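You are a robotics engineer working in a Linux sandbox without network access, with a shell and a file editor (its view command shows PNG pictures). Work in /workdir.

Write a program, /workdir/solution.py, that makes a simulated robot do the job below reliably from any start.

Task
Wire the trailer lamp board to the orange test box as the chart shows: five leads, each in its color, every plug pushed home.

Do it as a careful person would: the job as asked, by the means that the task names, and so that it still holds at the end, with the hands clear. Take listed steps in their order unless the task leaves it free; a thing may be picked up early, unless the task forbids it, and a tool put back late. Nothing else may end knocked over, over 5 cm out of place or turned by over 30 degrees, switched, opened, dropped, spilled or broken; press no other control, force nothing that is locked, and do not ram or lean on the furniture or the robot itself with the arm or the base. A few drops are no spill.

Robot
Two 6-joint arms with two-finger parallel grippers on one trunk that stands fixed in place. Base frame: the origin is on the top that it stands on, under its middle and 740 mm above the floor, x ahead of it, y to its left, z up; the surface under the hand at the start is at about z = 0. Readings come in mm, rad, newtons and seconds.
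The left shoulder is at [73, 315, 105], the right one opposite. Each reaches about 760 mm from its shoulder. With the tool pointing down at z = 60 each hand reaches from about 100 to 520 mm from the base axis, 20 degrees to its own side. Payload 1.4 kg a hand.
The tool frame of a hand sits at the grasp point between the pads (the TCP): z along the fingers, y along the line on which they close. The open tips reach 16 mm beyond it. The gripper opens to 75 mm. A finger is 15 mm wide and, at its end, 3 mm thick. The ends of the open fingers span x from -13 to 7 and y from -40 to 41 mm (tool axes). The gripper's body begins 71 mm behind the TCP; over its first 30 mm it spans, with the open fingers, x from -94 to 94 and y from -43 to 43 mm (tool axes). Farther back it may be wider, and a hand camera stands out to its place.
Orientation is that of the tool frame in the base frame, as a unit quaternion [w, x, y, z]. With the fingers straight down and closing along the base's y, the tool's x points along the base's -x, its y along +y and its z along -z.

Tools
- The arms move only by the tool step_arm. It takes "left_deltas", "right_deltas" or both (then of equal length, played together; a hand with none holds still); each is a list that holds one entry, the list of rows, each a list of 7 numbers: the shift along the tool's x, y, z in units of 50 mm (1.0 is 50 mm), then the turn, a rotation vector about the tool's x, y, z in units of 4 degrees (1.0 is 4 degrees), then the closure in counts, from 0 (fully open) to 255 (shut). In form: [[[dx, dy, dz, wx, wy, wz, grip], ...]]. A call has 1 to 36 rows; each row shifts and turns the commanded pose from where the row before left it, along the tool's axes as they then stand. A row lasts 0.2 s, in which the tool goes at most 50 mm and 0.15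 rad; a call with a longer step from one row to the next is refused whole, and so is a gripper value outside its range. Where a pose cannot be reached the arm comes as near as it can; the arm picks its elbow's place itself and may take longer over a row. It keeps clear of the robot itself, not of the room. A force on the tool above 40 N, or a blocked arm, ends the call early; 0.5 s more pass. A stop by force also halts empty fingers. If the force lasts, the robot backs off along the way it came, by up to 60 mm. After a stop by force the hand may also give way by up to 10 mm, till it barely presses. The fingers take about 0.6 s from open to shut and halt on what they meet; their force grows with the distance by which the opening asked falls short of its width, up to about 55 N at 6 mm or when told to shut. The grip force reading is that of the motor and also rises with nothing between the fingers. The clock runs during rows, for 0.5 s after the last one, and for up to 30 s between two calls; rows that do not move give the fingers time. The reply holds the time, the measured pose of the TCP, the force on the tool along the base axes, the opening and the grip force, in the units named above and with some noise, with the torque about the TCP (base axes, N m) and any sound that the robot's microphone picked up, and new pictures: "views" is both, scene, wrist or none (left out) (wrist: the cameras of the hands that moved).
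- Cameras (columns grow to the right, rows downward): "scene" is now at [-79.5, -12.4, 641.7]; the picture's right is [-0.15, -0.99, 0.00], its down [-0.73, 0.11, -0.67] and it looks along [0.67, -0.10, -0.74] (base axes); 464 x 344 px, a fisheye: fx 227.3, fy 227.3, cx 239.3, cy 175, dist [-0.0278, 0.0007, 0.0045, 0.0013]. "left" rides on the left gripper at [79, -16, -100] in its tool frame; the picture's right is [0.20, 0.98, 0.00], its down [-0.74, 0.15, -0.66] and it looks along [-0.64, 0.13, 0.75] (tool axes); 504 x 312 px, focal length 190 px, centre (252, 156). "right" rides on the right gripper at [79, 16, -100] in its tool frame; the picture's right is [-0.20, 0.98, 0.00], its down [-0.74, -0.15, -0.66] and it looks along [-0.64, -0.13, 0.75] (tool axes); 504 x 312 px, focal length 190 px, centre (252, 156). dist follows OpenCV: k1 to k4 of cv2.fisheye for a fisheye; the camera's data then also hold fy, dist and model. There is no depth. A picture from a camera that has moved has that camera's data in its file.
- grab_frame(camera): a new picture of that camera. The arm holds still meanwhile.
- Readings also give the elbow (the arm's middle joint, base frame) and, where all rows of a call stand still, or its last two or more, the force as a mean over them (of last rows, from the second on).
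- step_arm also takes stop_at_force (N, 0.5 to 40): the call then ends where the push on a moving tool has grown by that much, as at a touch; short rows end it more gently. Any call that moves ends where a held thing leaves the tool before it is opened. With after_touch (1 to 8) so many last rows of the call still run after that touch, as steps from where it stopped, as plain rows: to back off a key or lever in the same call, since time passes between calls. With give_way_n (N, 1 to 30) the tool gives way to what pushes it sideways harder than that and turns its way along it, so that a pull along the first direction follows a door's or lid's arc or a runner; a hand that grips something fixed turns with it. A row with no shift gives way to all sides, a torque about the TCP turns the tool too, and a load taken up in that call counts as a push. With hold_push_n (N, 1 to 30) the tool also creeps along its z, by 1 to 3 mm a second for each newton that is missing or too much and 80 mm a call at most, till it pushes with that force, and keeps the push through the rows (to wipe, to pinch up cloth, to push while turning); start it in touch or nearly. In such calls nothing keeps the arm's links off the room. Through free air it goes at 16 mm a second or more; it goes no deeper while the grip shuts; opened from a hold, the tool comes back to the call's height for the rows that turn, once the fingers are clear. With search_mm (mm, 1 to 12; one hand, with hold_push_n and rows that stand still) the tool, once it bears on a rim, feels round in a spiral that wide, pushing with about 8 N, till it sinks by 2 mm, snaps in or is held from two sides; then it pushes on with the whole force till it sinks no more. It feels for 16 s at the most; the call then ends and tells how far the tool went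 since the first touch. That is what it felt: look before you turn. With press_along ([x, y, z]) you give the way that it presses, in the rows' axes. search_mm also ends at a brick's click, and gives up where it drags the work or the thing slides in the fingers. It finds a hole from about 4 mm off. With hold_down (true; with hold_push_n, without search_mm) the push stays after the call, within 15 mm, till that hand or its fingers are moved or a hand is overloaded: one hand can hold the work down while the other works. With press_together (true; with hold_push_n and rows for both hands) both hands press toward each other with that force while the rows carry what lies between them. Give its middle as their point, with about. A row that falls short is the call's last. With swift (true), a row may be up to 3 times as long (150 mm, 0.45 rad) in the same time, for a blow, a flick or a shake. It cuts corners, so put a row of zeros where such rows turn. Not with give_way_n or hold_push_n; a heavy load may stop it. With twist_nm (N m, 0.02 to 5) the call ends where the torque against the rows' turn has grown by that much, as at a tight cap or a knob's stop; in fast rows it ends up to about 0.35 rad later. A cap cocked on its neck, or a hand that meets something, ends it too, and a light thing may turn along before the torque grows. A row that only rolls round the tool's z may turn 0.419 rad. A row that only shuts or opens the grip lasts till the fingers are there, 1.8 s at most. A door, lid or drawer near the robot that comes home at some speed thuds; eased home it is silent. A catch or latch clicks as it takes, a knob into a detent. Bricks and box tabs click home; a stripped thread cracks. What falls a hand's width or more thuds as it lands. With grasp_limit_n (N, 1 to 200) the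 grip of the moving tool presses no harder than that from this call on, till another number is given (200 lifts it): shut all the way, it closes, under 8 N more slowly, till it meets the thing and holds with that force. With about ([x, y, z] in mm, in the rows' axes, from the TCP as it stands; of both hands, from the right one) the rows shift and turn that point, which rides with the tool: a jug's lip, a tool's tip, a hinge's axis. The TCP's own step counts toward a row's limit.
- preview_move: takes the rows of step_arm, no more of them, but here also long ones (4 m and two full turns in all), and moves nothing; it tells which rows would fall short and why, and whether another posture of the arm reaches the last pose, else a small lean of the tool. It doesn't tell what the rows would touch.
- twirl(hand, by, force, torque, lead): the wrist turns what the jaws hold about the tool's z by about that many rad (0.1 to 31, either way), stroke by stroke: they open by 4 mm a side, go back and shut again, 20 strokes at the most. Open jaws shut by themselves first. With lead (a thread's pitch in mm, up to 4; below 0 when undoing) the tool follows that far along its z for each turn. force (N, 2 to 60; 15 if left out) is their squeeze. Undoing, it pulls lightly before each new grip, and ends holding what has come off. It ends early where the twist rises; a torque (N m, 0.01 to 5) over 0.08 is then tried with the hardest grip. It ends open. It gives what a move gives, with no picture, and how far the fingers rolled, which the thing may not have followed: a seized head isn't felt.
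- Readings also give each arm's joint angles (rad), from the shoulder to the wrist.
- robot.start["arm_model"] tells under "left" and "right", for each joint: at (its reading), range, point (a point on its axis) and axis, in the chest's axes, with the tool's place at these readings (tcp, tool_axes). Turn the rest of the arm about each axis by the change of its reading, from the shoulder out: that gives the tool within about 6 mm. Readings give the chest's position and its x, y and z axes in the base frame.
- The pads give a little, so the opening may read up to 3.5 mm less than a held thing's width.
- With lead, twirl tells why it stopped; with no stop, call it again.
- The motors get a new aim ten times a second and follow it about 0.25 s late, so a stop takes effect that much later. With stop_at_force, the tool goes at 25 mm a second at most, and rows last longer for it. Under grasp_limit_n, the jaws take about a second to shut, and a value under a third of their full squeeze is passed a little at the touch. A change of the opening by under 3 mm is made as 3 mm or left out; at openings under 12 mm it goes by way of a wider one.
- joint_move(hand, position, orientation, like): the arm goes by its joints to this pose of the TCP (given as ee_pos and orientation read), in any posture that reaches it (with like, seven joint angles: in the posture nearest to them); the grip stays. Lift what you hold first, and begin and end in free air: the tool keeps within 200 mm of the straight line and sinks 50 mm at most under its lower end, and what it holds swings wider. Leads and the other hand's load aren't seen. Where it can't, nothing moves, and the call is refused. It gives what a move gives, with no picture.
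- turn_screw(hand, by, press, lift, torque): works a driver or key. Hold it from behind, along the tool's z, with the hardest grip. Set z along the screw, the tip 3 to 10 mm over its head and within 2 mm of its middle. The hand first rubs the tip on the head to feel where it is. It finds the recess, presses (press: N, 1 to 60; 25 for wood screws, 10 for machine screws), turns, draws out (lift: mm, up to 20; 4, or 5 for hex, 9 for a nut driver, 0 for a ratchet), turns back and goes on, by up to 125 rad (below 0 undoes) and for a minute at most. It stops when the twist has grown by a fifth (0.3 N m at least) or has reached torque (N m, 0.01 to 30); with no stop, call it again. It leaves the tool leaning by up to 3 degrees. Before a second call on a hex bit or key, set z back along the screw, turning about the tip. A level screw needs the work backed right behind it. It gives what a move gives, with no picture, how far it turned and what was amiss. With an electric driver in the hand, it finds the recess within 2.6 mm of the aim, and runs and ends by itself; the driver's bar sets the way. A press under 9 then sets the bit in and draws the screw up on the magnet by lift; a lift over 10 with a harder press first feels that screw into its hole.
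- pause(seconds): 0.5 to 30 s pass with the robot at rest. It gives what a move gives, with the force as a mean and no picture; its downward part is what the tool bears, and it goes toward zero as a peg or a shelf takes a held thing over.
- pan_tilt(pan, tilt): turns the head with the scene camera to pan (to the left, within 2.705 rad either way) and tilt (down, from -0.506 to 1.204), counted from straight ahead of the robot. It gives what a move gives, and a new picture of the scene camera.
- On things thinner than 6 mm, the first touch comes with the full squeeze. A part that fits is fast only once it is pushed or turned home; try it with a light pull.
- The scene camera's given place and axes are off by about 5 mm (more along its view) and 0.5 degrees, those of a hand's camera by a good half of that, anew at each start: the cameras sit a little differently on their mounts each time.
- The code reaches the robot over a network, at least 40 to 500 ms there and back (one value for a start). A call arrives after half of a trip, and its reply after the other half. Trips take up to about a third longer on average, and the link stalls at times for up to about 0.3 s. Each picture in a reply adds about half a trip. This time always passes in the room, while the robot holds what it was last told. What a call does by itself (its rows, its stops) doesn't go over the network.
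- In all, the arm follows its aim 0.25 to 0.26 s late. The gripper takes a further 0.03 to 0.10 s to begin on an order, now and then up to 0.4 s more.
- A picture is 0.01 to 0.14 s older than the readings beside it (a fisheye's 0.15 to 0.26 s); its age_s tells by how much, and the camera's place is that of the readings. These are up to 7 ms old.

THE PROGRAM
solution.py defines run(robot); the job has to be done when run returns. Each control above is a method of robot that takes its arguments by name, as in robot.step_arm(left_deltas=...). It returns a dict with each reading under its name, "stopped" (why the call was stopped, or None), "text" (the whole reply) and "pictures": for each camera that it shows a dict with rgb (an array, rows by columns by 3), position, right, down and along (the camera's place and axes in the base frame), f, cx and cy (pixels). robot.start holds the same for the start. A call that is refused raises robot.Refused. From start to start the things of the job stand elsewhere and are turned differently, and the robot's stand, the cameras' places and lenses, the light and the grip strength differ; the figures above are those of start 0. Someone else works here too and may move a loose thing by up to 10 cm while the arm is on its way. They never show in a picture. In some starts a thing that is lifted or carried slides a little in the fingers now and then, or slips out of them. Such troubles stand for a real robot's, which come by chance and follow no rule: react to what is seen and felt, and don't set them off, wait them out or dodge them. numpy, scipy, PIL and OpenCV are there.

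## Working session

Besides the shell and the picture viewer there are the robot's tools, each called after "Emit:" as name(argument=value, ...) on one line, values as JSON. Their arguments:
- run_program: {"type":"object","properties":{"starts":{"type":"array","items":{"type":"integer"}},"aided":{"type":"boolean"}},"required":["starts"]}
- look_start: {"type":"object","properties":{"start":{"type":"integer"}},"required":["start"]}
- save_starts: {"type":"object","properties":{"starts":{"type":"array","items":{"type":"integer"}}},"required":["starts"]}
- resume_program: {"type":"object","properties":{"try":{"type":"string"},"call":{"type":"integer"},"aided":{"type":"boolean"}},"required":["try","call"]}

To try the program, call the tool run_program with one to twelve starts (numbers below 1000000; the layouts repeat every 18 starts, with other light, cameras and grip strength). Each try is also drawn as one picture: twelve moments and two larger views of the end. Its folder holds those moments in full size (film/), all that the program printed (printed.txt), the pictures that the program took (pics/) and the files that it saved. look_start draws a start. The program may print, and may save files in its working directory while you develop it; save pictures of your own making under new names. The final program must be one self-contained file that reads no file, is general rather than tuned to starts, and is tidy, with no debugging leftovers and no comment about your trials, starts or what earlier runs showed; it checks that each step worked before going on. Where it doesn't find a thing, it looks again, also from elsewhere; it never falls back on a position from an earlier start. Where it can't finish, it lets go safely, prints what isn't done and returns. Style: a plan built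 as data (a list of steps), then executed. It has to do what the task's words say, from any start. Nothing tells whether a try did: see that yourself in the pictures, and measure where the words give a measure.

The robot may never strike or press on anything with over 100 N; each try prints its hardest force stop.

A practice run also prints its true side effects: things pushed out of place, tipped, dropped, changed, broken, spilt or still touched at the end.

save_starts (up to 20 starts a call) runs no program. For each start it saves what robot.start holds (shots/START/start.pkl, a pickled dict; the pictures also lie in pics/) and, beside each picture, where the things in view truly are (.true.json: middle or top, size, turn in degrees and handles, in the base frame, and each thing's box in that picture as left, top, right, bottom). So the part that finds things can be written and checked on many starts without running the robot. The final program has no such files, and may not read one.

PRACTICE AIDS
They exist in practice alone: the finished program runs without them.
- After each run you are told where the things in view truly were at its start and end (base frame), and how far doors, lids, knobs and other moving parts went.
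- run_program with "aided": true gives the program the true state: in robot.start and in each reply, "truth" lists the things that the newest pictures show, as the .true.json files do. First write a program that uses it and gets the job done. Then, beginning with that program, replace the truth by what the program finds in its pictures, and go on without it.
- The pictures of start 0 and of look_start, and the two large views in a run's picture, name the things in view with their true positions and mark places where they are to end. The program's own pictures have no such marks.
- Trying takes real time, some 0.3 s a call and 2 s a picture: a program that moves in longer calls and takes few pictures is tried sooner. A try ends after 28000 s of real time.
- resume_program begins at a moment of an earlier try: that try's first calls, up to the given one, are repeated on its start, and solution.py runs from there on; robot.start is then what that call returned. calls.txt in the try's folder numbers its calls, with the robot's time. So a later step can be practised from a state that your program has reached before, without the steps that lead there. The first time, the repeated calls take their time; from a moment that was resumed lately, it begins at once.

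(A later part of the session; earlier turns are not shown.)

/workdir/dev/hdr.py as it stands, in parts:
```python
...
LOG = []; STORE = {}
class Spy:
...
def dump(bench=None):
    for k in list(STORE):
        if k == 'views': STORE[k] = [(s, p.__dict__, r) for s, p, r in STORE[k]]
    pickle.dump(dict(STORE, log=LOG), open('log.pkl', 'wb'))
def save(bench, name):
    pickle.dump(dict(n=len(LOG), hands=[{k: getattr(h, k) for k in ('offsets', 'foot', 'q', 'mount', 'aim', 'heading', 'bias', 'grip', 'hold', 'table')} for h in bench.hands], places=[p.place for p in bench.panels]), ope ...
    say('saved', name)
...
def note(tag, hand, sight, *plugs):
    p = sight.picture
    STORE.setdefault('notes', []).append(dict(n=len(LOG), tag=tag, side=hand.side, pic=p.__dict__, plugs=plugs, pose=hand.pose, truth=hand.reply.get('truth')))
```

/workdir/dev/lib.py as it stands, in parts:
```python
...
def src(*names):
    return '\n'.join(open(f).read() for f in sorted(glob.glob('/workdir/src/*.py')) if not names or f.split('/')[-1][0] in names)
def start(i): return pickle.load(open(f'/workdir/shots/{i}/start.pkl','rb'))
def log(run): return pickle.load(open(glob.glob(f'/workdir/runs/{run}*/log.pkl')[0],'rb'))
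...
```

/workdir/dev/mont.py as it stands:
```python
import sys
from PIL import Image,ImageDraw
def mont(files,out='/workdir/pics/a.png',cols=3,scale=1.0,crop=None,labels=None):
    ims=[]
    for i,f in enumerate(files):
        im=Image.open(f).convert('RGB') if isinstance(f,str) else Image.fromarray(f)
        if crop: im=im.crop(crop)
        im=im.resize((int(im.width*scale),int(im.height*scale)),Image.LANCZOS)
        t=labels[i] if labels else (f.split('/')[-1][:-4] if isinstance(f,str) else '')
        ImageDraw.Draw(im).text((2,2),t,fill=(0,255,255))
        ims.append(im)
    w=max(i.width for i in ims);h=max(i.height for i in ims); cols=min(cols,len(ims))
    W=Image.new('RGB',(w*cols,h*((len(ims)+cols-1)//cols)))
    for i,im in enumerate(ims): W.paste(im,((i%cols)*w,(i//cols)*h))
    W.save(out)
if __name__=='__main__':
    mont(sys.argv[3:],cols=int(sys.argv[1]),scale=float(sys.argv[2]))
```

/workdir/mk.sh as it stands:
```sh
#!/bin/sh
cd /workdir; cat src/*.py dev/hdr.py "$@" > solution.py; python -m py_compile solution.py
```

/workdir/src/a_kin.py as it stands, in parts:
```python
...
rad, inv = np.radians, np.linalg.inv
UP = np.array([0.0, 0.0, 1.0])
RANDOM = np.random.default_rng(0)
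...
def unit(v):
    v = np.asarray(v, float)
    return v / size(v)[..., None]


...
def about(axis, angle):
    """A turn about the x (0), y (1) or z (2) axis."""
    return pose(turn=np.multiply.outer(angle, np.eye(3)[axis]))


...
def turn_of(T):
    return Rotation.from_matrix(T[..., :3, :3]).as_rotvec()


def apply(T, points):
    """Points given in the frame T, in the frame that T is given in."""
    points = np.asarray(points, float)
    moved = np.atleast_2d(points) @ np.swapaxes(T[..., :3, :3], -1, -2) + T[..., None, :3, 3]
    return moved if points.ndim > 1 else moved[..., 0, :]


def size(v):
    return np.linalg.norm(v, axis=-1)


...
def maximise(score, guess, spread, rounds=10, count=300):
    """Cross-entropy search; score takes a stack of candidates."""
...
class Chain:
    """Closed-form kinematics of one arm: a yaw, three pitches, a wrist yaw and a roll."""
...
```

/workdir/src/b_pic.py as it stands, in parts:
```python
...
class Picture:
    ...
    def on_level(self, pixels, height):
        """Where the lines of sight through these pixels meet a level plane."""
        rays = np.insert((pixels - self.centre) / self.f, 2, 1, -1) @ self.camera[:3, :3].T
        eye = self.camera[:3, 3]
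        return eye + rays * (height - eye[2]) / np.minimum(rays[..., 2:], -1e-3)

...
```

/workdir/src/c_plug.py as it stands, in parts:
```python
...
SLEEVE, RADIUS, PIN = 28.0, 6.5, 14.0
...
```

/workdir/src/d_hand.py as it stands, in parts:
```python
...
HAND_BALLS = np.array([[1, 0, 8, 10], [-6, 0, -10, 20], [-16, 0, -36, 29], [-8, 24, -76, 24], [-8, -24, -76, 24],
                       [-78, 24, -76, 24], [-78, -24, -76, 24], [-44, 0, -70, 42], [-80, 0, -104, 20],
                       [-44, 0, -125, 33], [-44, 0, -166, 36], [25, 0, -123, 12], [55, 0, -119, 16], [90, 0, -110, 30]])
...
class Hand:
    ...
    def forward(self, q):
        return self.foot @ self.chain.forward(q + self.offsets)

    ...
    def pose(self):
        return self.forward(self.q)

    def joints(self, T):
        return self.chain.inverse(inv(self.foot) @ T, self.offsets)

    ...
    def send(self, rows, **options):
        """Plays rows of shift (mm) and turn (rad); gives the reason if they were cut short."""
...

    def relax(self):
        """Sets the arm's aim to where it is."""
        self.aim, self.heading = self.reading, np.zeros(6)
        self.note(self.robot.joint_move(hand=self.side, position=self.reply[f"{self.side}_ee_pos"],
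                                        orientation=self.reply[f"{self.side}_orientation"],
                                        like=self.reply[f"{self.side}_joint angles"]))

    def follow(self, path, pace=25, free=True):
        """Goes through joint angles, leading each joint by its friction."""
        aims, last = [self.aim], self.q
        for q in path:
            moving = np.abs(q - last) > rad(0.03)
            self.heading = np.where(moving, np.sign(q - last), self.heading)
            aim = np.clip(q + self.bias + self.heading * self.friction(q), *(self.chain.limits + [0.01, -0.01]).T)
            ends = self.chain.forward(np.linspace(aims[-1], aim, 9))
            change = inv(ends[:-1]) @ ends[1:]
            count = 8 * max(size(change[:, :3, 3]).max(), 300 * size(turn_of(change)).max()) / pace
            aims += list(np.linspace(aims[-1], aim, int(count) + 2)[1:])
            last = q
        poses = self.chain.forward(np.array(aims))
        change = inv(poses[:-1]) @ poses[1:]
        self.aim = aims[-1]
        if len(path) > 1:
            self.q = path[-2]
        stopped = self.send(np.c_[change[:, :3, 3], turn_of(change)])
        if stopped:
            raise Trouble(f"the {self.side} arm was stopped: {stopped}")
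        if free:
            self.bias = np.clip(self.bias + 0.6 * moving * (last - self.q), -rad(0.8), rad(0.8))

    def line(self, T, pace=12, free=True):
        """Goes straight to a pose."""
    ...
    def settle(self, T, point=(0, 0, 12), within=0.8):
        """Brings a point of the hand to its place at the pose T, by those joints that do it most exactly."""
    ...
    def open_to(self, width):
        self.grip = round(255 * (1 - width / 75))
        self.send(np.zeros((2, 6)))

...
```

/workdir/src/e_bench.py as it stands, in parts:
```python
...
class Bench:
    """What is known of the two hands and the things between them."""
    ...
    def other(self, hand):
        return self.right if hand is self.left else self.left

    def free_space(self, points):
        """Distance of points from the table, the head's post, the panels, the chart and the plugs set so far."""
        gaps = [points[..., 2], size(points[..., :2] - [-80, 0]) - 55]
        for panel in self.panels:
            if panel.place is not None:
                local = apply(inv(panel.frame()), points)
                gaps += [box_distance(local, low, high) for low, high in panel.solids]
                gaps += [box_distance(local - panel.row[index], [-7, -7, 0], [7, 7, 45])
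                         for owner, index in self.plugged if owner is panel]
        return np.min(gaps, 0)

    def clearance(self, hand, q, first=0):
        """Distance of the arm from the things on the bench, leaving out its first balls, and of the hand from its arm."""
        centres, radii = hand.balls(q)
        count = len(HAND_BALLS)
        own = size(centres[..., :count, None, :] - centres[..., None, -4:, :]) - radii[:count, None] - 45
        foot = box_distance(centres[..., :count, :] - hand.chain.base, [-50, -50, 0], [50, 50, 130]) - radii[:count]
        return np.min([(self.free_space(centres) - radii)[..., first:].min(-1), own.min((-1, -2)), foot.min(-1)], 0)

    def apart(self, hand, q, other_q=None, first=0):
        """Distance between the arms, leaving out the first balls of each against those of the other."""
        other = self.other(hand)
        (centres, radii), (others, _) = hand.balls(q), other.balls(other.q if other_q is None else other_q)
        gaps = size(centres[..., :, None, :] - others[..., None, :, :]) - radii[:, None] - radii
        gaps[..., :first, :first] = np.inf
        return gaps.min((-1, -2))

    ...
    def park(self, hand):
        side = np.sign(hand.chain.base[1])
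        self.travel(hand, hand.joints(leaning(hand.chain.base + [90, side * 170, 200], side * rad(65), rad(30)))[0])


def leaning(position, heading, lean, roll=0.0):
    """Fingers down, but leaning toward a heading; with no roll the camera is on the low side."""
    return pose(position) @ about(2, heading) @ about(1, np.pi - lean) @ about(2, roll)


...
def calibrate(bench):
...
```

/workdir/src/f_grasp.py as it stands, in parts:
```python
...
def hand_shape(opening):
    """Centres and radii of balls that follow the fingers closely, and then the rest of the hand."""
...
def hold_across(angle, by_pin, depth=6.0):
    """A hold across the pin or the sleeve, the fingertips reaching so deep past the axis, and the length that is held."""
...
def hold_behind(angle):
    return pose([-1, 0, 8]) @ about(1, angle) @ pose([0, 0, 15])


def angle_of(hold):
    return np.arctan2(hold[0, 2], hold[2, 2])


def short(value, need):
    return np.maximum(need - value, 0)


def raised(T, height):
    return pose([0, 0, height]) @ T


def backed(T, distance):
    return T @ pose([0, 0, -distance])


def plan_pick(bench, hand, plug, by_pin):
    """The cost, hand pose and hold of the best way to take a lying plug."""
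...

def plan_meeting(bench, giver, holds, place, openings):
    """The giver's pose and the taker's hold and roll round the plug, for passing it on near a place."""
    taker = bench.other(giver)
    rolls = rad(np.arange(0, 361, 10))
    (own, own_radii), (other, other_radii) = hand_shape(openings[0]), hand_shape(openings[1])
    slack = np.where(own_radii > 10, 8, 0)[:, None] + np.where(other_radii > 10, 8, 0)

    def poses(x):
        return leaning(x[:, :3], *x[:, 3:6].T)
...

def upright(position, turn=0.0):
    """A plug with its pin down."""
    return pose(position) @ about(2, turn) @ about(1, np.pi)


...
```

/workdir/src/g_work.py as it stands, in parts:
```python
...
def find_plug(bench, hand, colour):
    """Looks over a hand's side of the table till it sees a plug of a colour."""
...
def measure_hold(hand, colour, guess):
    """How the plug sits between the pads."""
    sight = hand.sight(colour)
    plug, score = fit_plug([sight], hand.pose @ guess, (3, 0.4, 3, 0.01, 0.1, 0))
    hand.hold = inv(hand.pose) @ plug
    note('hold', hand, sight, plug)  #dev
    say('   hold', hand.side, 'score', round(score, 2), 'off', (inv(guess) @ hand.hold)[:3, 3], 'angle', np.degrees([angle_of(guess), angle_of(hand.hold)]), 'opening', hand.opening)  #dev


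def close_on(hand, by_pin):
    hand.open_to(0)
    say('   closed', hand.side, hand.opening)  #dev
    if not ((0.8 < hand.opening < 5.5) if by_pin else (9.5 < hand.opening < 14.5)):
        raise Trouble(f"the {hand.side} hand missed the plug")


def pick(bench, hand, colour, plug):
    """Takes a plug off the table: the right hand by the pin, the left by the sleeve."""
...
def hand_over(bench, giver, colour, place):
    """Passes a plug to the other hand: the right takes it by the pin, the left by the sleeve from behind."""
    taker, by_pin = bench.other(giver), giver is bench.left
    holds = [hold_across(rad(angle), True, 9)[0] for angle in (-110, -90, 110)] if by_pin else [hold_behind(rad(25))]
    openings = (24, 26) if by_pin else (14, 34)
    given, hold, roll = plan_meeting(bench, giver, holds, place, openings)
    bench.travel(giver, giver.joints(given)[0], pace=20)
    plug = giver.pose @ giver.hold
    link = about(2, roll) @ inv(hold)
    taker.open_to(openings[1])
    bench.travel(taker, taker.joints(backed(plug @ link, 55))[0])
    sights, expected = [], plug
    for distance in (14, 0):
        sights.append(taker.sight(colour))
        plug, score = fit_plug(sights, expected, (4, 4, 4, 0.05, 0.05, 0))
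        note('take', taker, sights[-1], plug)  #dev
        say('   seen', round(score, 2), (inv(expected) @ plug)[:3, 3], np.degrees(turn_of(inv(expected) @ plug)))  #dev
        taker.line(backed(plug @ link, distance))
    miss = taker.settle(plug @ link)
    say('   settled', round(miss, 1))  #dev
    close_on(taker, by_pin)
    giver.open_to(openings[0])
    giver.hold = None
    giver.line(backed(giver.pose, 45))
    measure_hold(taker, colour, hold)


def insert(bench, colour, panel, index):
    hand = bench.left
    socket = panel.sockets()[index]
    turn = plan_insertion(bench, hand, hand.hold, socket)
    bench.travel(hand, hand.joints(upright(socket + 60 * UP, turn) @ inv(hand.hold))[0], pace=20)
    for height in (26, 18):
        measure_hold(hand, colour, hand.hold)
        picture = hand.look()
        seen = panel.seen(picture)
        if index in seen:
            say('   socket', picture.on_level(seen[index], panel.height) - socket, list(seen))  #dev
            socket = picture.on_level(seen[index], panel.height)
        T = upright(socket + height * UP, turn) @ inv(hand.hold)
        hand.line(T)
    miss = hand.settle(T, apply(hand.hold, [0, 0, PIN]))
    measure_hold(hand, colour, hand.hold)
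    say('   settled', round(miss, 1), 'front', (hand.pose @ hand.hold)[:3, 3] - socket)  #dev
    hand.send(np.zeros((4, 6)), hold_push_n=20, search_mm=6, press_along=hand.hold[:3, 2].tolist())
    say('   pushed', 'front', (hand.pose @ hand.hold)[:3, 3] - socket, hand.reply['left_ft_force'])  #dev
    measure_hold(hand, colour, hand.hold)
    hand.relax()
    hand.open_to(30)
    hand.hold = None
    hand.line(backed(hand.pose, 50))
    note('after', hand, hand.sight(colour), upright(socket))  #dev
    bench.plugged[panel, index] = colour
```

View /workdir/pics/a.png

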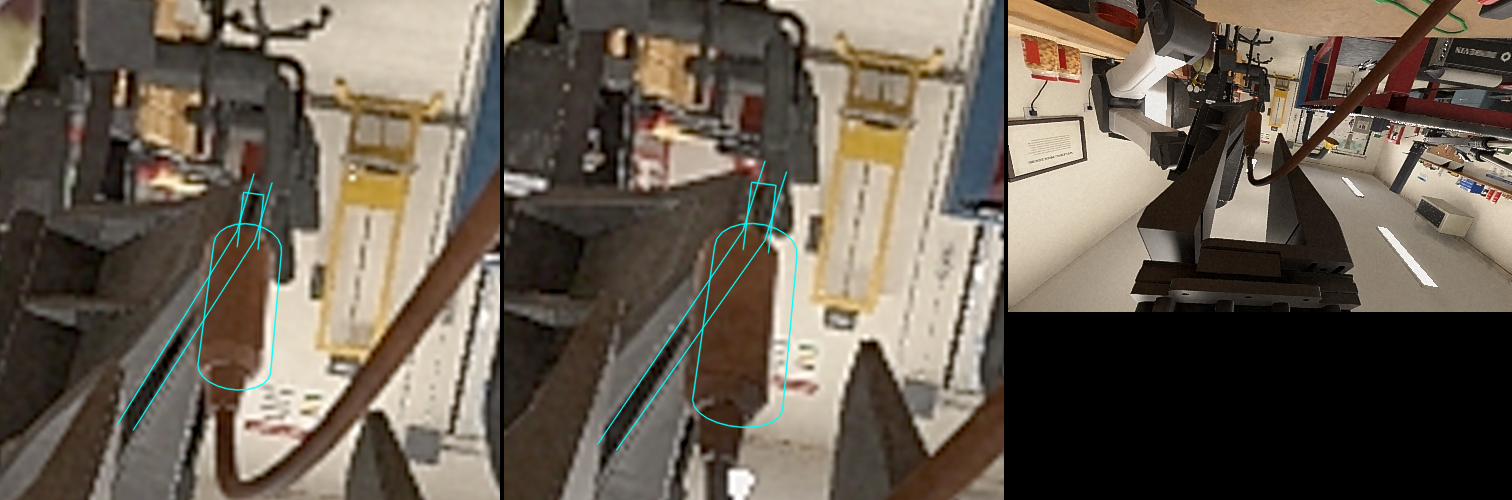

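```bash
cd /workdir && python - <<'E'
s=open('src/f_grasp.py').read()
a=s.index('def plan_meeting'); b=s.index('def upright')
s=s[:a]+'''def clutter(bench, eyes, points):
    """How far the lines of sight through some points are from ending on bare table."""
    rays = unit(points - eyes)
    lengths = (points[:, 2:] - [0, 45, 90]) / np.maximum(-rays[:, 2:], 0.2)
    behind = points[:, None] + lengths[..., None] * rays[:, None]
    bases = np.min([size(behind[..., :2] - hand.chain.base[:2]) for hand in bench.hands], 0)
    return 20 * short(-rays[:, 2], 0.7) + 0.05 * short(np.minimum(bench.off_panels(behind), bases - 70).min(1), 45)


def plan_meeting(bench, giver, holds, place, openings):
    """The giver's pose and the taker's hold and roll round the plug, for passing it on near a place."""
    taker = bench.other(giver)
    rolls = rad(np.arange(0, 361, 10))
    (own, own_radii), (other, other_radii) = hand_shape(openings[0]), hand_shape(openings[1])
    slack = np.where(own_radii > 10, 8, 0)[:, None] + np.where(other_radii > 10, 8, 0)

    def roll_costs(hold):
        links = giver.hold @ about(2, rolls) @ inv(hold)
        gaps = np.min([(size(own[:, None] - apply(backed(links, distance), other)[:, None]) - own_radii[:, None] - other_radii - slack).min((1, 2))
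                       for distance in (0, 15, 40)], 0)
        sleeve = apply(giver.hold, [0, 0, -18])
        rays = unit(sleeve - (backed(links, 14) @ taker.mount)[:, :3, 3])
        in_sight = (size(np.cross(own - sleeve, rays[:, None])) - own_radii).min(1)
        return 2 * short(gaps, 7) + 0.15 * short(in_sight, 12)

    def poses(x):
        return leaning(x[:, :3], *x[:, 3:6].T)

    def worth(x, hold, costs):
        given = poses(x)
        plug = given @ giver.hold
        taken = plug @ about(2, x[:, 6]) @ inv(hold)
        (q, room), (taker_q, taker_room) = giver.joints(given), taker.joints(taken)
        room = np.min([room, taker_room, giver.joints(backed(given, 45))[1], taker.joints(backed(taken, 55))[1]], 0)
        cost = (100 * short(room, 0.2) + np.interp(x[:, 6] % (2 * np.pi), rolls, costs)
                + (size((plug[:, :3, 3] - place) / [70, 70, 40])) ** 2 + 2 * taken[:, 2, 1] ** 2
                + clutter(bench, (taken @ taker.mount)[:, :3, 3], plug[:, :3, 3]) + 0.3 * size((q - giver.q)[:, 3:]) ** 2)
        best = np.argsort(cost)[:400]
        q, taker_q, total = q[best], taker_q[best], np.full(len(x), 1e4)
        total[best] = (cost[best] + 0.3 * short(bench.clearance(giver, q), 50) + 0.3 * short(bench.clearance(taker, taker_q), 50)
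                       + short(bench.apart(taker, taker_q, q, first=len(HAND_BALLS)), 40))
        return -total

    ways = []
    outward = np.arctan2(*(place - giver.chain.base)[1::-1])
    for hold in holds:
        costs = roll_costs(hold)
        x = np.r_[place, outward, 0, 0, 0] + RANDOM.uniform([-90, -60, -30, -2.2, 0, -3.2, 0], [60, 60, 30, 2.2, 1.8, 3.2, 6.3], (30000, 7))
        for guess in x[np.argsort(-worth(x, hold, costs))[:3]]:
            best, score = maximise(lambda x: worth(x, hold, costs), guess, [25, 25, 15, 0.15, 0.15, 0.15, 0.15], rounds=6)
            ways.append((-score, poses(best[None])[0], hold, best[6]))
    cost, given, hold, roll = min(ways, key=lambda way: way[0])
    plug = given @ giver.hold; taken = plug @ about(2, roll) @ inv(hold)  #dev
    say('   meet', round(np.degrees(angle_of(hold))), 'cost', round(cost, 1), np.round([w[0] for w in ways], 1), plug[:3, 3].round(), 'roll', np.degrees(roll).round(), 'pin', plug[:3, 2], 'giver', given[:3, 2], 'taker', taken[:3, 2], 'y', taken[:3, 1], 'ray', unit(plug[:3, 3] - (taken @ taker.mount)[:3, 3]))  #dev
    return given, hold, roll


'''+s[b:]
open('src/f_grasp.py','w').write(s)
s=open('src/e_bench.py').read()
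s=s.replace('''    def free_space(self, points):
        """Distance of points from the table, the head's post, the panels, the chart and the plugs set so far."""
        gaps = [points[..., 2], size(points[..., :2] - [-80, 0]) - 55]
''','''    def free_space(self, points):
        return np.minimum(points[..., 2], self.off_panels(points))

    def off_panels(self, points):
        """Distance of points from the head's post, the panels, the chart and the plugs set so far."""
        gaps = [size(points[..., :2] - [-80, 0]) - 55]
''')
open('src/e_bench.py','w').write(s)
E
cat > /tmp/t.py <<'E'
exec(open('/workdir/dev/lib.py').read()); exec(src())
import time
say=print; np.set_printoptions(precision=1)
class R: start=start(0)
b=Bench(R)
for xb,yb in ((233,40),(280,240)):
    b.box.place=np.array([xb,yb,0.]); b.board.place=np.array([xb+115,yb,0.])
    P=pose([205,-322,6.5])@about(2,rad(199))@about(1,np.pi/2)
    c,T,h=plan_pick(b,b.right,P,True)
    b.right.hold=h; b.right.q=b.right.joints(T)[0]; t=time.time()
    plan_meeting(b,b.right,[hold_behind(rad(25))],np.array([230,yb-150,190.]),(14,34))
    P=pose([205,480,6.5])@about(2,rad(199))@about(1,np.pi/2)
    c,T,h=plan_pick(b,b.left,P,False)
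    b.left.hold=h; b.left.q=b.left.joints(T)[0]; M=np.array([230,min(yb+130,250),190.])
    plan_meeting(b,b.left,[hold_across(rad(a), True, 9)[0] for a in (-110, -90,-70,90, 110)],M,(24,26))
    for a in (-110,-90,-70,110):
        b.right.hold=hold_across(rad(a), True, 9)[0]; print(a,end='')
        plan_meeting(b,b.right,[hold_behind(rad(25))],M,(14,34))
E
python /tmp/t.py
```

```text
   meet 25 cost 1.3 [1.8 1.3 3.2] [ 249. -117.  198.] roll 80.0 pin [-0.5 -0.7 -0.6] giver [ 0.2  0.9 -0.5] taker [-0.1 -0.7 -0.7] y [-0.2  0.7 -0.7] ray [ 0.4 -0.5 -0.8]
   meet -90 cost 2.6 [2.8 2.7 4.7 2.6 3.5 2.7 2.9 3.  2.8 4.5 7.6 7.2 3.6 3.5 4. ] [241. 144. 195.] roll 108.0 pin [-0.8  0.2 -0.6] giver [ 0.3 -0.8 -0.6] taker [ 0.6  0.3 -0.7] y [ 0.1 -0.9 -0.4] ray [ 0.1  0.5 -0.9]
-110   meet 25 cost 3.6 [3.6 6.4 4. ] [253. 131. 190.] roll 103.0 pin [ 0.9 -0.2 -0.4] giver [-0.4  0.8 -0.4] taker [ 0.6 -0.3 -0.7] y [ 0.  -0.9  0.4] ray [ 0.2 -0.5 -0.8]
-90   meet 25 cost 3.4 [3.4 3.4 6.7] [256. 143. 186.] roll 114.0 pin [ 0.9 -0.1 -0.4] giver [-0.3  0.6 -0.7] taker [ 0.6 -0.3 -0.7] y [ 0.1 -0.9  0.4] ray [ 0.1 -0.5 -0.8]
-70   meet 25 cost 37.7 [45.1 37.7 42.9] [235.  95. 143.] roll 89.0 pin [ 0.8  0.3 -0.5] giver [-0.3  0.5 -0.8] taker [ 0.7 -0.1 -0.7] y [ 0.6 -0.4  0.7] ray [ 0.5 -0.6 -0.7]
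110   meet 25 cost 5.6 [7.6 5.6 7.5] [238. 154. 188.] roll 88.0 pin [ 0.1 -0.7 -0.7] giver [-0.5  0.8 -0.4] taker [ 0.5 -0.5 -0.8] y [-0.5  0.6 -0.7] ray [ 0.7  0.  -0.7]
   meet 25 cost 0.8 [0.8 0.8 1. ] [225.  83. 190.] roll 280.0 pin [ 0.9 -0.3 -0.2] giver [-0.3  0.9 -0.4] taker [ 0.7 -0.4 -0.6] y [-0.2 -0.9  0.3] ray [ 0.2 -0.5 -0.8]
   meet -90 cost 4.8 [17.1 18.   5.7 17.8  4.8  9.3 12.3  8.  12.9 12.2 13.4 19.   6.5 10.7  9.4] [206. 154. 185.] roll 108.0 pin [-0.9  0.2 -0.4] giver [ 0.3 -0.5 -0.8] taker [ 0.4  0.6 -0.7] y [ 0.2 -0.8 -0.6] ray [-0.1  0.7 -0.7]
-110   meet 25 cost 3.4 [5.6 3.4 5.7] [267. 193. 196.] roll 84.0 pin [ 0.8 -0.1 -0.5] giver [-0.6  0.8 -0.3] taker [ 0.6 -0.3 -0.7] y [ 0.3 -0.7  0.6] ray [ 0.2 -0.7 -0.7]
-90   meet 25 cost 3.8 [3.8 3.8 8.2] [273. 195. 188.] roll 75.0 pin [ 0.8  0.  -0.6] giver [-0.4  0.8 -0.4] taker [ 0.5 -0.3 -0.8] y [ 0.5 -0.7  0.6] ray [ 0.1 -0.7 -0.7]
-70   meet 25 cost 38.0 [48.7 38.  38.6] [331. 233. 168.] roll 90.0 pin [ 0.6 -0.8 -0.1] giver [1.  0.3 0.1] taker [ 0.6 -0.7 -0.5] y [-0.8 -0.6 -0.1] ray [ 0.3 -0.4 -0.9]
110   meet 25 cost 6.4 [10.4  8.   6.4] [261. 199. 178.] roll 84.0 pin [ 0.2 -0.6 -0.8] giver [-0.6  0.7 -0.3] taker [ 0.5 -0.3 -0.8] y [-0.6  0.5 -0.6] ray [ 0.7  0.2 -0.7]
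```

```bash
cd /workdir && python - <<'E'
s=open('src/g_work.py').read()
s=s.replace('''    hand.hold = inv(hand.pose) @ plug
    note('hold', hand, sight, plug)  #dev
    say('   hold', hand.side, 'score', round(score, 2), 'off', (inv(guess) @ hand.hold)[:3, 3], 'angle', np.degrees([angle_of(guess), angle_of(hand.hold)]), 'opening', hand.opening)  #dev
''','''    seen = inv(hand.pose) @ plug
    hand.hold = seen if score > 0.35 else guess
    note('hold', hand, sight, plug, hand.pose @ guess)  #dev
    say('   hold', hand.side, 'score', round(score, 2), 'off', (inv(guess) @ seen)[:3, 3], 'angle', np.degrees([angle_of(guess), angle_of(seen)]), 'opening', hand.opening)  #dev


def between_pads(hand, plug):
    """The hold that closing the fingers on a plug gives."""
    local = inv(hand.pose) @ plug
    return pose(local[:3, 3] * [1, 0, 1]) @ about(1, angle_of(local))
''')
s=s.replace("(3, 0.4, 3, 0.01, 0.1, 0))","(2, 0.4, 2, 0.01, 0.04, 0))")
s=s.replace('''    close_on(hand, by_pin)
    hand.line(raised(T, 45))
    measure_hold(hand, colour, hold)
''','''    hand.hold = between_pads(hand, plug)
    close_on(hand, by_pin)
    hand.line(raised(T, 45))
    if not by_pin:
        measure_hold(hand, colour, hand.hold)
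''')
s=s.replace('''(4, 4, 4, 0.05, 0.05, 0))
        note('take', taker, sights[-1], plug)  #dev
''','''(3, 3, 3, 0.04, 0.04, 0))
        note('take', taker, sights[-1], plug, expected)  #dev
''')
s=s.replace('''        taker.line(backed(plug @ link, distance))
''','''        plug = plug if score > 0.35 else expected
        taker.line(backed(plug @ link, distance))
''')
s=s.replace('''    close_on(taker, by_pin)
''','''    hold = between_pads(taker, plug)
    close_on(taker, by_pin)
''')
s=s.replace("for angle in (-110, -90, 110)]","for angle in (-100,)]")
a=s.index("    for height in (26, 18):")
s=s[:a]+'''    for height in (26, 18):
        sight = hand.sight(colour)
        picture = sight.picture
        seen = panel.seen(picture)
        note('hover', hand, sight, hand.pose @ hand.hold)  #dev
        if index in seen:
            say('   socket', picture.on_level(seen[index], panel.height) - socket, len(seen))  #dev
            socket = picture.on_level(seen[index], panel.height)
        T = upright(socket + height * UP, turn) @ inv(hand.hold)
        hand.line(T)
    miss = hand.settle(T, apply(hand.hold, [0, 0, PIN]))
    note('hover', hand, hand.sight(colour), hand.pose @ hand.hold)  #dev
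    say('   settled', round(miss, 1), 'front', (hand.pose @ hand.hold)[:3, 3] - socket)  #dev
    hand.send(np.zeros((4, 6)), hold_push_n=20, search_mm=6, press_along=hand.hold[:3, 2].tolist())
    say('   pushed', 'front', (hand.pose @ hand.hold)[:3, 3] - socket, 'axis', np.degrees((hand.pose @ hand.hold)[:2, 2]), hand.reply['left_ft_force'])  #dev
    note('pushed', hand, hand.sight(colour), hand.pose @ hand.hold)  #dev
    hand.relax()
    hand.open_to(30)
    hand.hold = None
    hand.line(backed(hand.pose, 50))
    note('after', hand, hand.sight(colour), upright(socket))  #dev
    say('   truth', [(t['centre'], t['tilt']) for t in hand.reply.get('truth') or [] if t['name'] == colour + ' bullet plug'])  #dev
    bench.plugged[panel, index] = colour
'''
open('src/g_work.py','w').write(s)
E
cat > dev/g4.py <<'E'
def run(robot):
    try:
        bench=Bench(Spy(robot))
        calibrate(bench); save(bench,'cal')
        yb=bench.box.place[1]; box,board=bench.panels
        for colour,panel,index in (('brown',board,3),('brown',box,1),('green',board,4),('green',box,3),('white',box,0),('white',board,2),('yellow',board,0),('yellow',box,2),('blue',board,1),('blue',box,4)):
          try:
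            hand=bench.right if colour in ('brown','green') else bench.left
            plug=find_plug(bench,hand,colour)
            pick(bench,hand,colour,plug)
            place=np.array([230,yb-150 if hand is bench.right else min(yb+130,250),190])
            if hand is bench.left: hand_over(bench,hand,colour,place); bench.park(hand)
            hand_over(bench,bench.right,colour,place)
            bench.park(bench.right); save(bench,f'passed{len(LOG)}')
            insert(bench,colour,panel,index)
            bench.park(bench.left)
          except Trouble as e:
            say('TROUBLE',e)
            for h in bench.hands: h.open_to(40); bench.park(h)
    except Exception: say(traceback.format_exc())
    finally: dump()
E
./mk.sh dev/g4.py
```

```text
(no output)
```

Emit:
run_program(starts=[0], aided=true)

```text
start 0: the program ran to its end; ended at 540 s after 281 calls; force stops 0; side effects: none; picture: runs/018_start0/film.png
truly, at the start (base frame, mm): white test lead middle [333.0, 497.0, 2.0]; white bullet plug middle [206.0, 479.0, 7.0], turned 106.0 degrees; white bullet plug middle [215.0, 448.0, 7.0], turned 106.0 degrees; brown test lead middle [335.0, -290.0, 6.0]; brown bullet plug middle [213.0, -320.0, 7.0], turned 109.0 degrees; brown bullet plug middle [223.0, -350.0, 7.0], turned 109.0 degrees; yellow test lead middle [420.0, 562.0, 2.0]; yellow bullet plug middle [293.0, 551.0, 7.0], turned 101.0 degrees; yellow bullet plug middle [299.0, 521.0, 7.0], turned 109.0 degrees; green test lead middle [486.0, -372.0, 2.0]; green bullet plug middle [382.0, -298.0, 7.0], turned 62.0 degrees; green bullet plug middle [367.0, -326.0, 6.0], turned 62.0 degrees; blue test lead middle [537.0, 323.0, 2.0]; trailer lamp board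 middle [368.0, 38.0, 46.0], turned -89.0 degrees; wiring chart middle [545.0, 32.0, 133.0], turned -90.0 degrees; five way test box middle [220.0, 40.0, 24.0], turned -90.0 degrees
truly, at the end (base frame, mm): white test lead middle [303.0, 185.0, 40.0]; white bullet plug middle [287.0, 325.0, 10.0], turned 29.0 degrees; white bullet plug middle [159.0, 202.0, 7.0], turned 66.0 degrees; brown test lead middle [346.0, 57.0, 97.0]; brown bullet plug middle [220.0, 93.0, 55.0], turned -90.0 degrees; yellow test lead middle [420.0, 562.0, 2.0]; yellow bullet plug middle [293.0, 551.0, 7.0], turned 101.0 degrees; yellow bullet plug middle [299.0, 521.0, 7.0], turned 109.0 degrees; green test lead middle [432.0, -150.0, 72.0]; blue test lead middle [537.0, 323.0, 2.0]; blue bullet plug middle [416.0, 365.0, 7.0], turned 78.0 degrees; blue bullet plug middle [409.0, 333.0, 6.0], turned 78.0 degrees; five way test box middle [220.0, 40.0, 24.0], turned -90.0 degrees; trailer lamp board middle [368.0, 38.0, 46.0], turned -89.0 degrees; wiring chart middle [545.0, 32.0, 133.0], turned -90.0 degrees
```

```bash
cd /workdir; tail -n +5 runs/018_start0/out.txt | grep -v 'meet\|saved\|insertion cost' | cut -c1-200
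```

```text
[53] pick brown [ 212.  -353.5    6.5] cost 0.7 angle 115.0
[56]    seen 0.8 [ 0.  -0.2 -0.3]
[58]    seen 0.65 [ 0.   0.  -1.6]
[62]    settled 0.3 down [ 1.3  2.3 -2.3]
[63]    closed right 2.1
[68]    seen 0.85 [1.1 2.1 5.5] [0.6 0.1 0. ]
[70]    seen 0.81 [0.6 1.5 6.5] [0.6 0.6 0. ]
[79]    settled 0.3
[80]    closed left 11.8
[83]    hold left score 0.68 off [0.6 0.2 0.1] angle [25.4 27.4] opening 11.8
[86]    socket [ 1.4 -0.7  0. ] 4
[88]    socket [0.5 0.3 0. ] 4
[90]    settled 0.7 front [ 1.9 -2.2 18.3]
[91]    robot: step_arm the left tool went since the first touch: [-0.1, 0.3, -9.2] | heard: snap | stopped in row 4 (left hand): it sank and bears again, or is held from two sides; the commanded pose
[92]    pushed front [ 2.  -1.  -0.7] axis [ 0.9 -0.8] [-0.8, 0.1, 0.7]
[97]    truth [([279.0, -242.0, 7.0], 90), ([351.0, -32.0, 51.0], 1)]
[100] pick brown [ 266.9 -247.8    6.5] cost 0.7 angle 115.0
[103]    seen 0.74 [ 0.   1.3 -0.2]
[105]    seen 0.54 [ 0.   0.5 -0.9]
[115]    settled 5.2 down [ 3.5  4.7 -1.5]
[116]    closed right 2.1
[121]    seen 0.86 [-1.8 -0.2  1.2] [0.6 0.1 0. ]
[123]    seen 0.65 [-0.9  1.6  1.1] [-0.5  0.2 -0. ]
[132]    settled 1.2
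[133]    closed left 11.6
[136]    hold left score 0.62 off [ 0.9  0.1 -0.5] angle [25.3 27.7] opening 11.6
[139]    socket [0.1 0.4 0. ] 5
[141]    socket [ 0.6 -0.4  0. ] 5
[151]    settled 0.4 front [-0.3  0.3 18.1]
[152]    robot: step_arm the left tool went since the first touch: [-0.8, -2.0, 0.0]
[152]    pushed front [-5.2  1.9 11.7] axis [1.9 1. ] [2.9, 2.4, 9.8]
[157]    truth [([220.0, 93.0, 55.0], 90), ([351.0, -32.0, 51.0], 1)]
[160] pick green [ 352.4 -319.1    6.5] cost 0.7 angle 115.0
[163]    seen 0.8 [-0.  -1.4 -1.8]
[165]    seen 0.7 [0.  1.2 0.2]
[175]    settled 4.5 down [ 5.2 -0.2 -1.5]
[176]    closed right 2.1
[181]    seen 1.05 [-3.5  1.4  1.5] [-0.2  0.1  0. ]
[183]    seen 0.99 [-3.4  1.5  2.3] [-0.1  0.5  0. ]
[192]    settled 1.3
[193]    closed left 11.8
[196]    hold left score 0.78 off [0.5 0.6 1.2] angle [25.4 26.6] opening 11.8
[199]    socket [ 0.5 -0.4  0. ] 2
[201]    socket [ 2.4 -1.2 -0. ] 1
[211]    settled 1.0 front [ 0.4 -0.  19. ]
[212]    robot: step_arm the left tool went since the first touch: [3.5, -0.8, -13.9] | heard: snap | stopped in row 4 (left hand): it sank and bears again, or is held from two sides; the commanded po
[213]    pushed front [ 2.3 -0.6 -2.4] axis [-1.1 -1.3] [-1.3, 2.4, 0.1]
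[218]    truth [([371.0, -261.0, 7.0], 90), ([352.0, -112.0, 51.0], 1)]
[221] pick green [ 358.4 -270.8    6.5] cost 0.0 angle -95.0
[224]    seen 0.82 [ 0.   3.6 -6.3]
[226]    seen 0.86 [ 0.  -0.1 -0. ]
[236]    settled 9.5 down [ 6.9 -8.3 -0.6]
[237]    closed right 11.8
[237] TROUBLE the right hand missed the plug
[243] pick white [204.2 450.    6.5] cost 0.0 angle 90.0
[246]    seen 1.68 [0.  0.4 0.9]
[248]    seen 1.28 [-0.  -0.2 -1.3]
[258]    settled 2.2 down [-3.4  1.7 -0.8]
[259]    closed left 11.6
[261]    hold left score 0.96 off [-2.3  0.4  0. ] angle [90.5 95.5] opening 11.6
[266]    seen 0.68 [4.1 1.  0.4] [-0.9  1.2 -0. ]
[268]    seen 0.48 [2.8 2.7 0.5] [-0.2  1.7 -0. ]
[277]    settled 20.2
[278]    closed right 0.0
[278] TROUBLE the right hand missed the plug
[279]    robot: step_arm heard: thud
[281] Traceback (most recent call last):
  File "solution.py", line 1041, in run
    if hand is bench.left: hand_over(bench,hand,colour,place); bench.park(hand)
                           ~~~~~~~~~^^^^^^^^^^^^^^^^^^^^^^^^^
  File "solution.py", line 965, in hand_over
    close_on(taker, by_pin)
    ~~~~~~~~^^^^^^^^^^^^^^^
  File "solution.py", line 916, in close_on
    raise Trouble(f"the {hand.side} hand missed the plug")
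<run_path>.Trouble: the right hand missed the plug

During handling of the above exception, another exception occurred:

Traceback (most recent call last):
  File "solution.py", line 1048, in run
    for h in bench.hands: h.open_to(40); bench.park(h)
                                         ~~~~~~~~~~^^^
  File "solution.py", line 590, in park
    self.travel(hand, hand.joints(leaning(hand.chain.base + [90, side * 170, 200], side * rad(65), rad(30)))[0])
    ~~~~~~~~~~~^^^^^^^^^^^^^^^^^^^^^^^^^^^^^^^^^^^^^^^^^^^^^^^^^^^^^^^^^^^^^^^^^^^^^^^^^^^^^^^^^^^^^^^^^^^^^^^^^
  File "solution.py", line 586, in travel
    hand.follow(routes(vias)[0, 1:], pace)
    ~~~~~~~~~~~^^^^^^^^^^^^^^^^^^^^^^^^^^^
  File "solution.py", line 428, in follow
    raise Trouble(f"the {self.side} arm was stopped: {stopped}")
<run_path>.Trouble: the left arm was stopped: out of reach
```

```bash
cd /workdir && cat > /tmp/v4.py <<'E'
exec(open('/workdir/dev/lib.py').read()); exec(src())
L=log('018')['log']
for a,b,s in ((105,115,'right'),(226,236,'right'),(268,281,'right'),(141,151,'left')):
    Q=np.degrees([np.array(L[i][s+'_joint angles'])[Chain.JOINTS] for i in range(a-1,b)])
    print(a,s,Q[0].round(1)); print((Q-Q[0]).round(2).T)
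print(L[151]['text'][-400:]); print(L[90]['text'][-500:]); print(L[280]['text'][-500:])
E
python /tmp/v4.py
```

```text
105 right [  8.7 -27.5 146.4  38.9  77.  -33.3]
[[ 0.    0.    0.    0.    0.    0.    0.    0.   -0.11 -0.11 -0.11]
 [ 0.    1.49  1.49  1.6   1.6   1.6   1.6   1.6   1.6   1.6   2.12]
 [ 0.    2.29  2.29  2.29  2.29  2.29  2.41  2.41  2.41  2.41  3.32]
 [ 0.   -3.5  -3.9  -3.9  -4.01 -4.01 -4.01 -4.01 -4.01 -4.01 -5.21]
 [ 0.    0.    0.    0.    0.    0.    0.    0.    0.    0.    0.  ]
 [ 0.    0.    0.    0.    0.    0.    0.    0.    0.    0.    0.  ]]
226 right [ -3.6   2.  124.6  50.9  84.5 113.5]
[[ 0.    0.4   0.29  0.29  0.29  0.29  0.29  0.29  0.29  0.29  0.11]
 [ 0.    1.32  1.32  1.32  1.32  1.32  1.32  1.32  1.32  1.32  1.89]
 [ 0.    1.6   1.6   1.6   1.6   1.6   1.6   1.66  1.66  1.66  2.29]
 [ 0.   -2.75 -3.15 -3.27 -3.27 -3.27 -3.27 -3.27 -3.27 -3.27 -4.58]
 [ 0.    0.    0.    0.    0.    0.11  0.11  0.11  0.11  0.11 -0.52]
 [ 0.   -0.8  -1.03 -1.03 -1.03 -1.03 -1.03 -1.03 -1.03 -1.03 -1.72]]
268 right [  89.5   16.8   86.7   40.1  127.8 -101.1]
[[ 0.   -1.38 -1.38 -1.49 -1.49 -1.49 -1.49 -1.49 -1.49 -1.49 -1.49 -1.49 -1.49 -1.49]
 [ 0.    0.92  0.92  0.92  0.92  0.92  0.92  0.92  0.92  0.92  0.92  0.92  1.03  1.03]
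 [ 0.    0.    0.    0.29  0.4   0.4   0.4   0.52  0.52  0.52  1.03  1.03  1.09  1.09]
 [ 0.   -1.83 -1.83 -2.41 -2.69 -2.69 -2.69 -2.69 -2.81 -2.81 -2.98 -2.98 -2.98 -2.98]
 [ 0.   -1.72 -1.72 -2.01 -2.01 -2.01 -2.01 -2.01 -2.12 -2.01 -2.92 -2.92 -2.92 -2.92]
 [ 0.   -0.86 -0.86 -1.26 -0.74 -0.74 -0.97 -1.09 -1.15 -1.26 -1.38 -1.38 -1.38 -1.38]]
141 left [ 50.9 -18.2 128.4  40.9  91.2   4.8]
[[ 0.    0.11  0.11 -0.17 -0.29 -0.29 -0.4  -0.57 -0.57 -0.57 -0.57]
 [ 0.    0.4   0.52  0.92  0.74  0.74  0.52  0.34  0.34  0.34  0.11]
 [ 0.    1.49  1.49  1.49  1.6   1.6   1.6   1.72  1.72  1.78  1.89]
 [ 0.   -1.72 -2.41 -2.12 -1.6  -1.89 -2.12 -2.29 -2.29 -2.12 -2.12]
 [ 0.    0.    0.   -0.4  -0.63 -0.29  0.   -0.8  -0.8  -0.8  -0.92]
 [ 0.    0.57  0.8   0.17 -0.11  0.17  0.57  0.11  0.    0.11  0.17]]
pening: 14.1
right_gripper_force: 0.0
right_joint angles: [-1.082, -0.571, 0.0, 1.972, 1.232, 1.588, -0.073]
right_elbow: [2.0, -192.1, 327.1]
left joints allow a turn about the tool's z of: [2.443, -1.92]
the left tool went since the first touch: [-0.8, -2.0, 0.0]
chest position: [-0.1, 0.0, 104.9]
chest axes: [[1.0, 0.0, 0.0001], [0.0, 1.0, 0.0], [-0.0001, 0.0, 1.0]]
head pan, tilt: [0.201, 1.0]
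ce: 0.0
right_joint angles: [-1.087, -0.578, 0.0, 1.974, 1.227, 1.574, -0.07]
right_elbow: [2.0, -190.0, 326.0]
left joints allow a turn about the tool's z of: [2.793, -1.396]
the left tool went since the first touch: [-0.1, 0.3, -9.2]
chest position: [-0.1, 0.0, 104.9]
chest axes: [[1.0, 0.0, 0.0], [0.0, 1.0, 0.0], [0.0, 0.0, 1.0]]
head pan, tilt: [0.201, 1.0]
heard: snap
stopped in row 4 (left hand): it sank and bears again, or is held from two sides; the commanded pose is now the measured one
0.0, 1.991, 1.185, 1.484, 0.117]
left_elbow: [-17.1, 201.8, 326.1]
right_ee_pos: [206.8, 168.0, 206.6]
right_orientation: [-0.268, 0.909, -0.013, 0.32]
right_ft_force: [-0.6, -0.3, 1.7]
right_ft_torque: [-0.03, -0.07, -0.01]
right_opening: 0.0
right_gripper_force: 42.2
right_joint angles: [1.536, 0.311, 0.0, 1.532, 0.648, 2.18, -1.789]
right_elbow: [63.0, -199.9, 356.1]
chest position: [-0.1, 0.0, 104.9]
chest axes: [[1.0, 0.0, 0.0], [0.0, 1.0, 0.0], [0.0, 0.0, 1.0]]
head pan, tilt: [0.201, 1.0]
```

```bash
cd /workdir && python - <<'E'
s=open('src/d_hand.py').read()
a=s.index('    def relax'); b=s.index('    def follow')
s=s[:a]+'''    def relax(self):
        """Sets the arm's aim to where it is."""
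        self.aim, self.heading = self.reading, np.zeros(6)
        T = self.chain.forward(self.aim)
        self.note(self.robot.joint_move(hand=self.side, position=T[:3, 3].tolist(), like=self.reply[f"{self.side}_joint angles"],
                                        orientation=np.roll(Rotation.from_matrix(T[:3, :3]).as_quat(), 1).tolist()))

'''+s[b:]
open('src/d_hand.py','w').write(s)
E
cat > dev/g5.py <<'E'
def run(robot):
    try:
        bench=Bench(Spy(robot)); D=STORE['D']=[]
        for h in bench.hands:
            h.relax(); sg=np.sign(h.chain.base[1])
            def go(aim,n=1):
                P=h.chain.forward(np.linspace(h.aim,aim,n+1)); c=inv(P[:-1])@P[1:]; h.aim=aim
                h.send(np.c_[c[:,:3,3],turn_of(c)]); D.append((h.side,aim,h.reading,h.reply[h.side+'_ee_pos'],h.chain.forward(h.reading)[:3,3]))
            for p,hd,lean,roll in (((250,350,150),0,20,0),((430,480,170),20,40,-60),((200,150,200),-50,50,70)):
                q=h.joints(leaning(np.array(p)*[1,sg,1],sg*rad(hd),rad(lean),sg*rad(roll)))[0]
                go(q,25); a=q.copy()
                for s,n in ((1,8),(-1,16),(1,12)):
                    for i in range(n): a=a+s*rad(0.2); go(a)
    except Exception: say(traceback.format_exc())
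    finally: dump()
E
./mk.sh dev/g5.py
```

```text
(no output)
```

Emit:
run_program(starts=[0,7])

```text
start 0: the program ran to its end; ended at 243 s after 224 calls; force stops 0; side effects: none; picture: runs/019_start0/film.png
truly, at the start (base frame, mm): white test lead middle [333.0, 497.0, 2.0]; white bullet plug middle [206.0, 479.0, 7.0], turned 106.0 degrees; white bullet plug middle [215.0, 448.0, 7.0], turned 106.0 degrees; brown test lead middle [335.0, -290.0, 6.0]; brown bullet plug middle [213.0, -320.0, 7.0], turned 109.0 degrees; brown bullet plug middle [223.0, -350.0, 7.0], turned 109.0 degrees; yellow test lead middle [420.0, 562.0, 2.0]; yellow bullet plug middle [293.0, 551.0, 7.0], turned 101.0 degrees; yellow bullet plug middle [299.0, 521.0, 7.0], turned 109.0 degrees; green test lead middle [486.0, -372.0, 2.0]; green bullet plug middle [382.0, -298.0, 7.0], turned 62.0 degrees; green bullet plug middle [367.0, -326.0, 6.0], turned 62.0 degrees; blue test lead middle [537.0, 323.0, 2.0]; trailer lamp board middle [368.0, 38.0, 46.0], turned -89.0 degrees; wiring chart middle [545.0, 32.0, 133.0], turned -90.0 degrees; five way test box middle [220.0, 40.0, 24.0], turned -90.0 degrees
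truly, at the end (base frame, mm): white test lead middle [333.0, 497.0, 2.0]; white bullet plug middle [206.0, 479.0, 7.0], turned 106.0 degrees; white bullet plug middle [215.0, 448.0, 7.0], turned 106.0 degrees; yellow test lead middle [420.0, 562.0, 2.0]; yellow bullet plug middle [293.0, 551.0, 7.0], turned 101.0 degrees; yellow bullet plug middle [299.0, 521.0, 7.0], turned 109.0 degrees; green test lead middle [486.0, -372.0, 2.0]; blue test lead middle [537.0, 323.0, 2.0]; five way test box middle [220.0, 40.0, 24.0], turned -90.0 degrees; trailer lamp board middle [368.0, 38.0, 46.0], turned -89.0 degrees; wiring chart middle [545.0, 32.0, 133.0], turned -90.0 degrees

start 7: the program ran to its end; ended at 206 s after 224 calls; force stops 0; side effects: none; picture: runs/019_start7/film.png
truly, at the start (base frame, mm): white test lead middle [333.0, 531.0, 6.0]; white bullet plug middle [207.0, 506.0, 6.0], turned -80.0 degrees; brown test lead middle [507.0, -360.0, 2.0]; brown bullet plug middle [386.0, -317.0, 7.0], turned 77.0 degrees; brown bullet plug middle [379.0, -348.0, 6.0], turned 77.0 degrees; yellow test lead middle [405.0, 557.0, 2.0]; yellow bullet plug middle [288.0, 504.0, 7.0], turned 107.0 degrees; green test lead middle [432.0, -492.0, 1.0]; green bullet plug middle [315.0, -441.0, 6.0], turned 73.0 degrees; green bullet plug middle [306.0, -472.0, 6.0], turned 73.0 degrees; blue test lead middle [491.0, 468.0, 2.0]; blue bullet plug middle [364.0, 454.0, 7.0], turned 103.0 degrees; blue bullet plug middle [371.0, 423.0, 7.0], turned 103.0 degrees; trailer lamp board middle [360.0, 40.0, 46.0], turned -90.0 degrees; wiring chart middle [550.0, 35.0, 133.0], turned -88.0 degrees; five way test box middle [220.0, 40.0,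 24.0], turned -90.0 degrees
truly, at the end (base frame, mm): white test lead middle [333.0, 531.0, 6.0]; brown test lead middle [507.0, -360.0, 2.0]; yellow test lead middle [405.0, 557.0, 2.0]; yellow bullet plug middle [288.0, 504.0, 7.0], turned 107.0 degrees; blue test lead middle [491.0, 468.0, 2.0]; blue bullet plug middle [364.0, 454.0, 7.0], turned 103.0 degrees; blue bullet plug middle [371.0, 423.0, 7.0], turned 103.0 degrees; five way test box middle [220.0, 40.0, 24.0], turned -90.0 degrees; trailer lamp board middle [360.0, 40.0, 46.0], turned -90.0 degrees; wiring chart middle [550.0, 35.0, 133.0], turned -88.0 degrees
```

```bash
cd /workdir && cat runs/019*/out.txt | head; cat > /tmp/v5.py <<'E'
exec(open('/workdir/dev/lib.py').read()); import cv2
im=np.full((4*3*75+20,6*250,3),255,np.uint8); r=0
for run in ('019_start0','019_start7'):
    D=log(run)['D']; print(np.abs(np.array([d[3]-d[4] for d in D])).max(0))
    for k in range(6):
        d=D[k*37:(k+1)*37]; lag=np.degrees([x[1]-x[2] for x in d])
        for j in range(6):
            x0,y0=j*250+10,r*75+45; cv2.line(im,(x0,y0),(x0+230,y0),(180,180,180))
            for v in (-1,1): cv2.line(im,(x0,y0-25*v),(x0+230,y0-25*v),(225,225,225))
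            cv2.polylines(im,[np.int32(np.c_[x0+6*np.arange(37),y0-25*lag[:,j]])],False,(200,0,0),1,cv2.LINE_AA)
        print(run[4:],d[0][0],'first',lag[0].round(1),'centre',((lag[-2:].mean(0)+lag[22:25].mean(0))/2).round(2),'half',((lag[-2:].mean(0)-lag[22:25].mean(0))/2).round(2)); r+=1
mont([im])
E
python /tmp/v5.py
```

```text
[0.65 0.64 0.81]
start0 left first [ 0.1 -0.5  0.8 -0.8 -0.8  0.9] centre [ 0.11 -0.04 -0.19  0.02 -0.05  0.03] half [0.28 0.56 0.85 0.73 0.64 0.56]
start0 left first [-0.2  1.  -1.1 -1.1 -0.9  1.3] centre [ 0.14  0.08 -0.29 -0.04 -0.02  0.14] half [0.26 1.   0.73 1.   0.62 0.63]
start0 left first [ 0.5  0.3  0.5  1.   1.2 -1.4] centre [-0.54  0.06 -0.19 -0.14 -0.33 -0.47] half [0.32 0.27 0.92 1.02 0.77 0.64]
start0 right first [-0.4 -0.6  0.9 -0.9 -0.7 -0.7] centre [-0.1   0.01 -0.22  0.05 -0.07 -0.04] half [0.3  0.44 0.7  0.8  0.65 0.42]
start0 right first [-0.2  0.9 -1.1 -1.  -0.5  1.2] centre [ 0.14  0.09 -0.37  0.05  0.02  0.06] half [0.39 0.94 0.7  0.92 0.77 0.41]
start0 right first [-0.8 -0.1  0.8  0.6  0.2 -2.2] centre [-0.31 -0.01 -0.17  0.05 -0.11 -0.3 ] half [0.38 0.28 0.82 1.   0.76 0.58]
[0.59 0.7  0.92]
start7 left first [-0.4 -0.7  0.8 -1.  -0.6 -0.8] centre [ 0.08  0.09 -0.24  0.07  0.02  0.08] half [0.5  0.54 0.92 0.71 0.63 0.62]
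start7 left first [-0.4  0.6 -1.1 -1.  -0.5  1.2] centre [ 0.05  0.2  -0.53  0.08 -0.02  0.05] half [0.37 1.19 0.78 1.05 0.39 0.51]
start7 left first [-0.1 -0.3  0.8  0.9  0.1 -2. ] centre [-0.52  0.11 -0.17 -0.13 -0.36 -0.49] half [0.35 0.3  0.93 0.96 0.5  0.34]
start7 right first [-0.8 -0.7  0.7 -1.  -1.  -0.8] centre [ 0.14  0.04 -0.15  0.05  0.05  0.13] half [0.4  0.47 0.85 0.78 0.73 0.35]
start7 right first [-0.4  0.7 -0.9 -1.1 -0.6  1.1] centre [ 0.03  0.1  -0.32 -0.02 -0.14  0.01] half [0.49 1.05 0.86 0.95 0.74 0.54]
start7 right first [-0.2 -0.2  0.8  0.9  0.6 -1.7] centre [-0.39 -0.18  0.04 -0.26 -0.22 -0.27] half [0.24 0.24 0.85 1.01 0.44 0.34]
```

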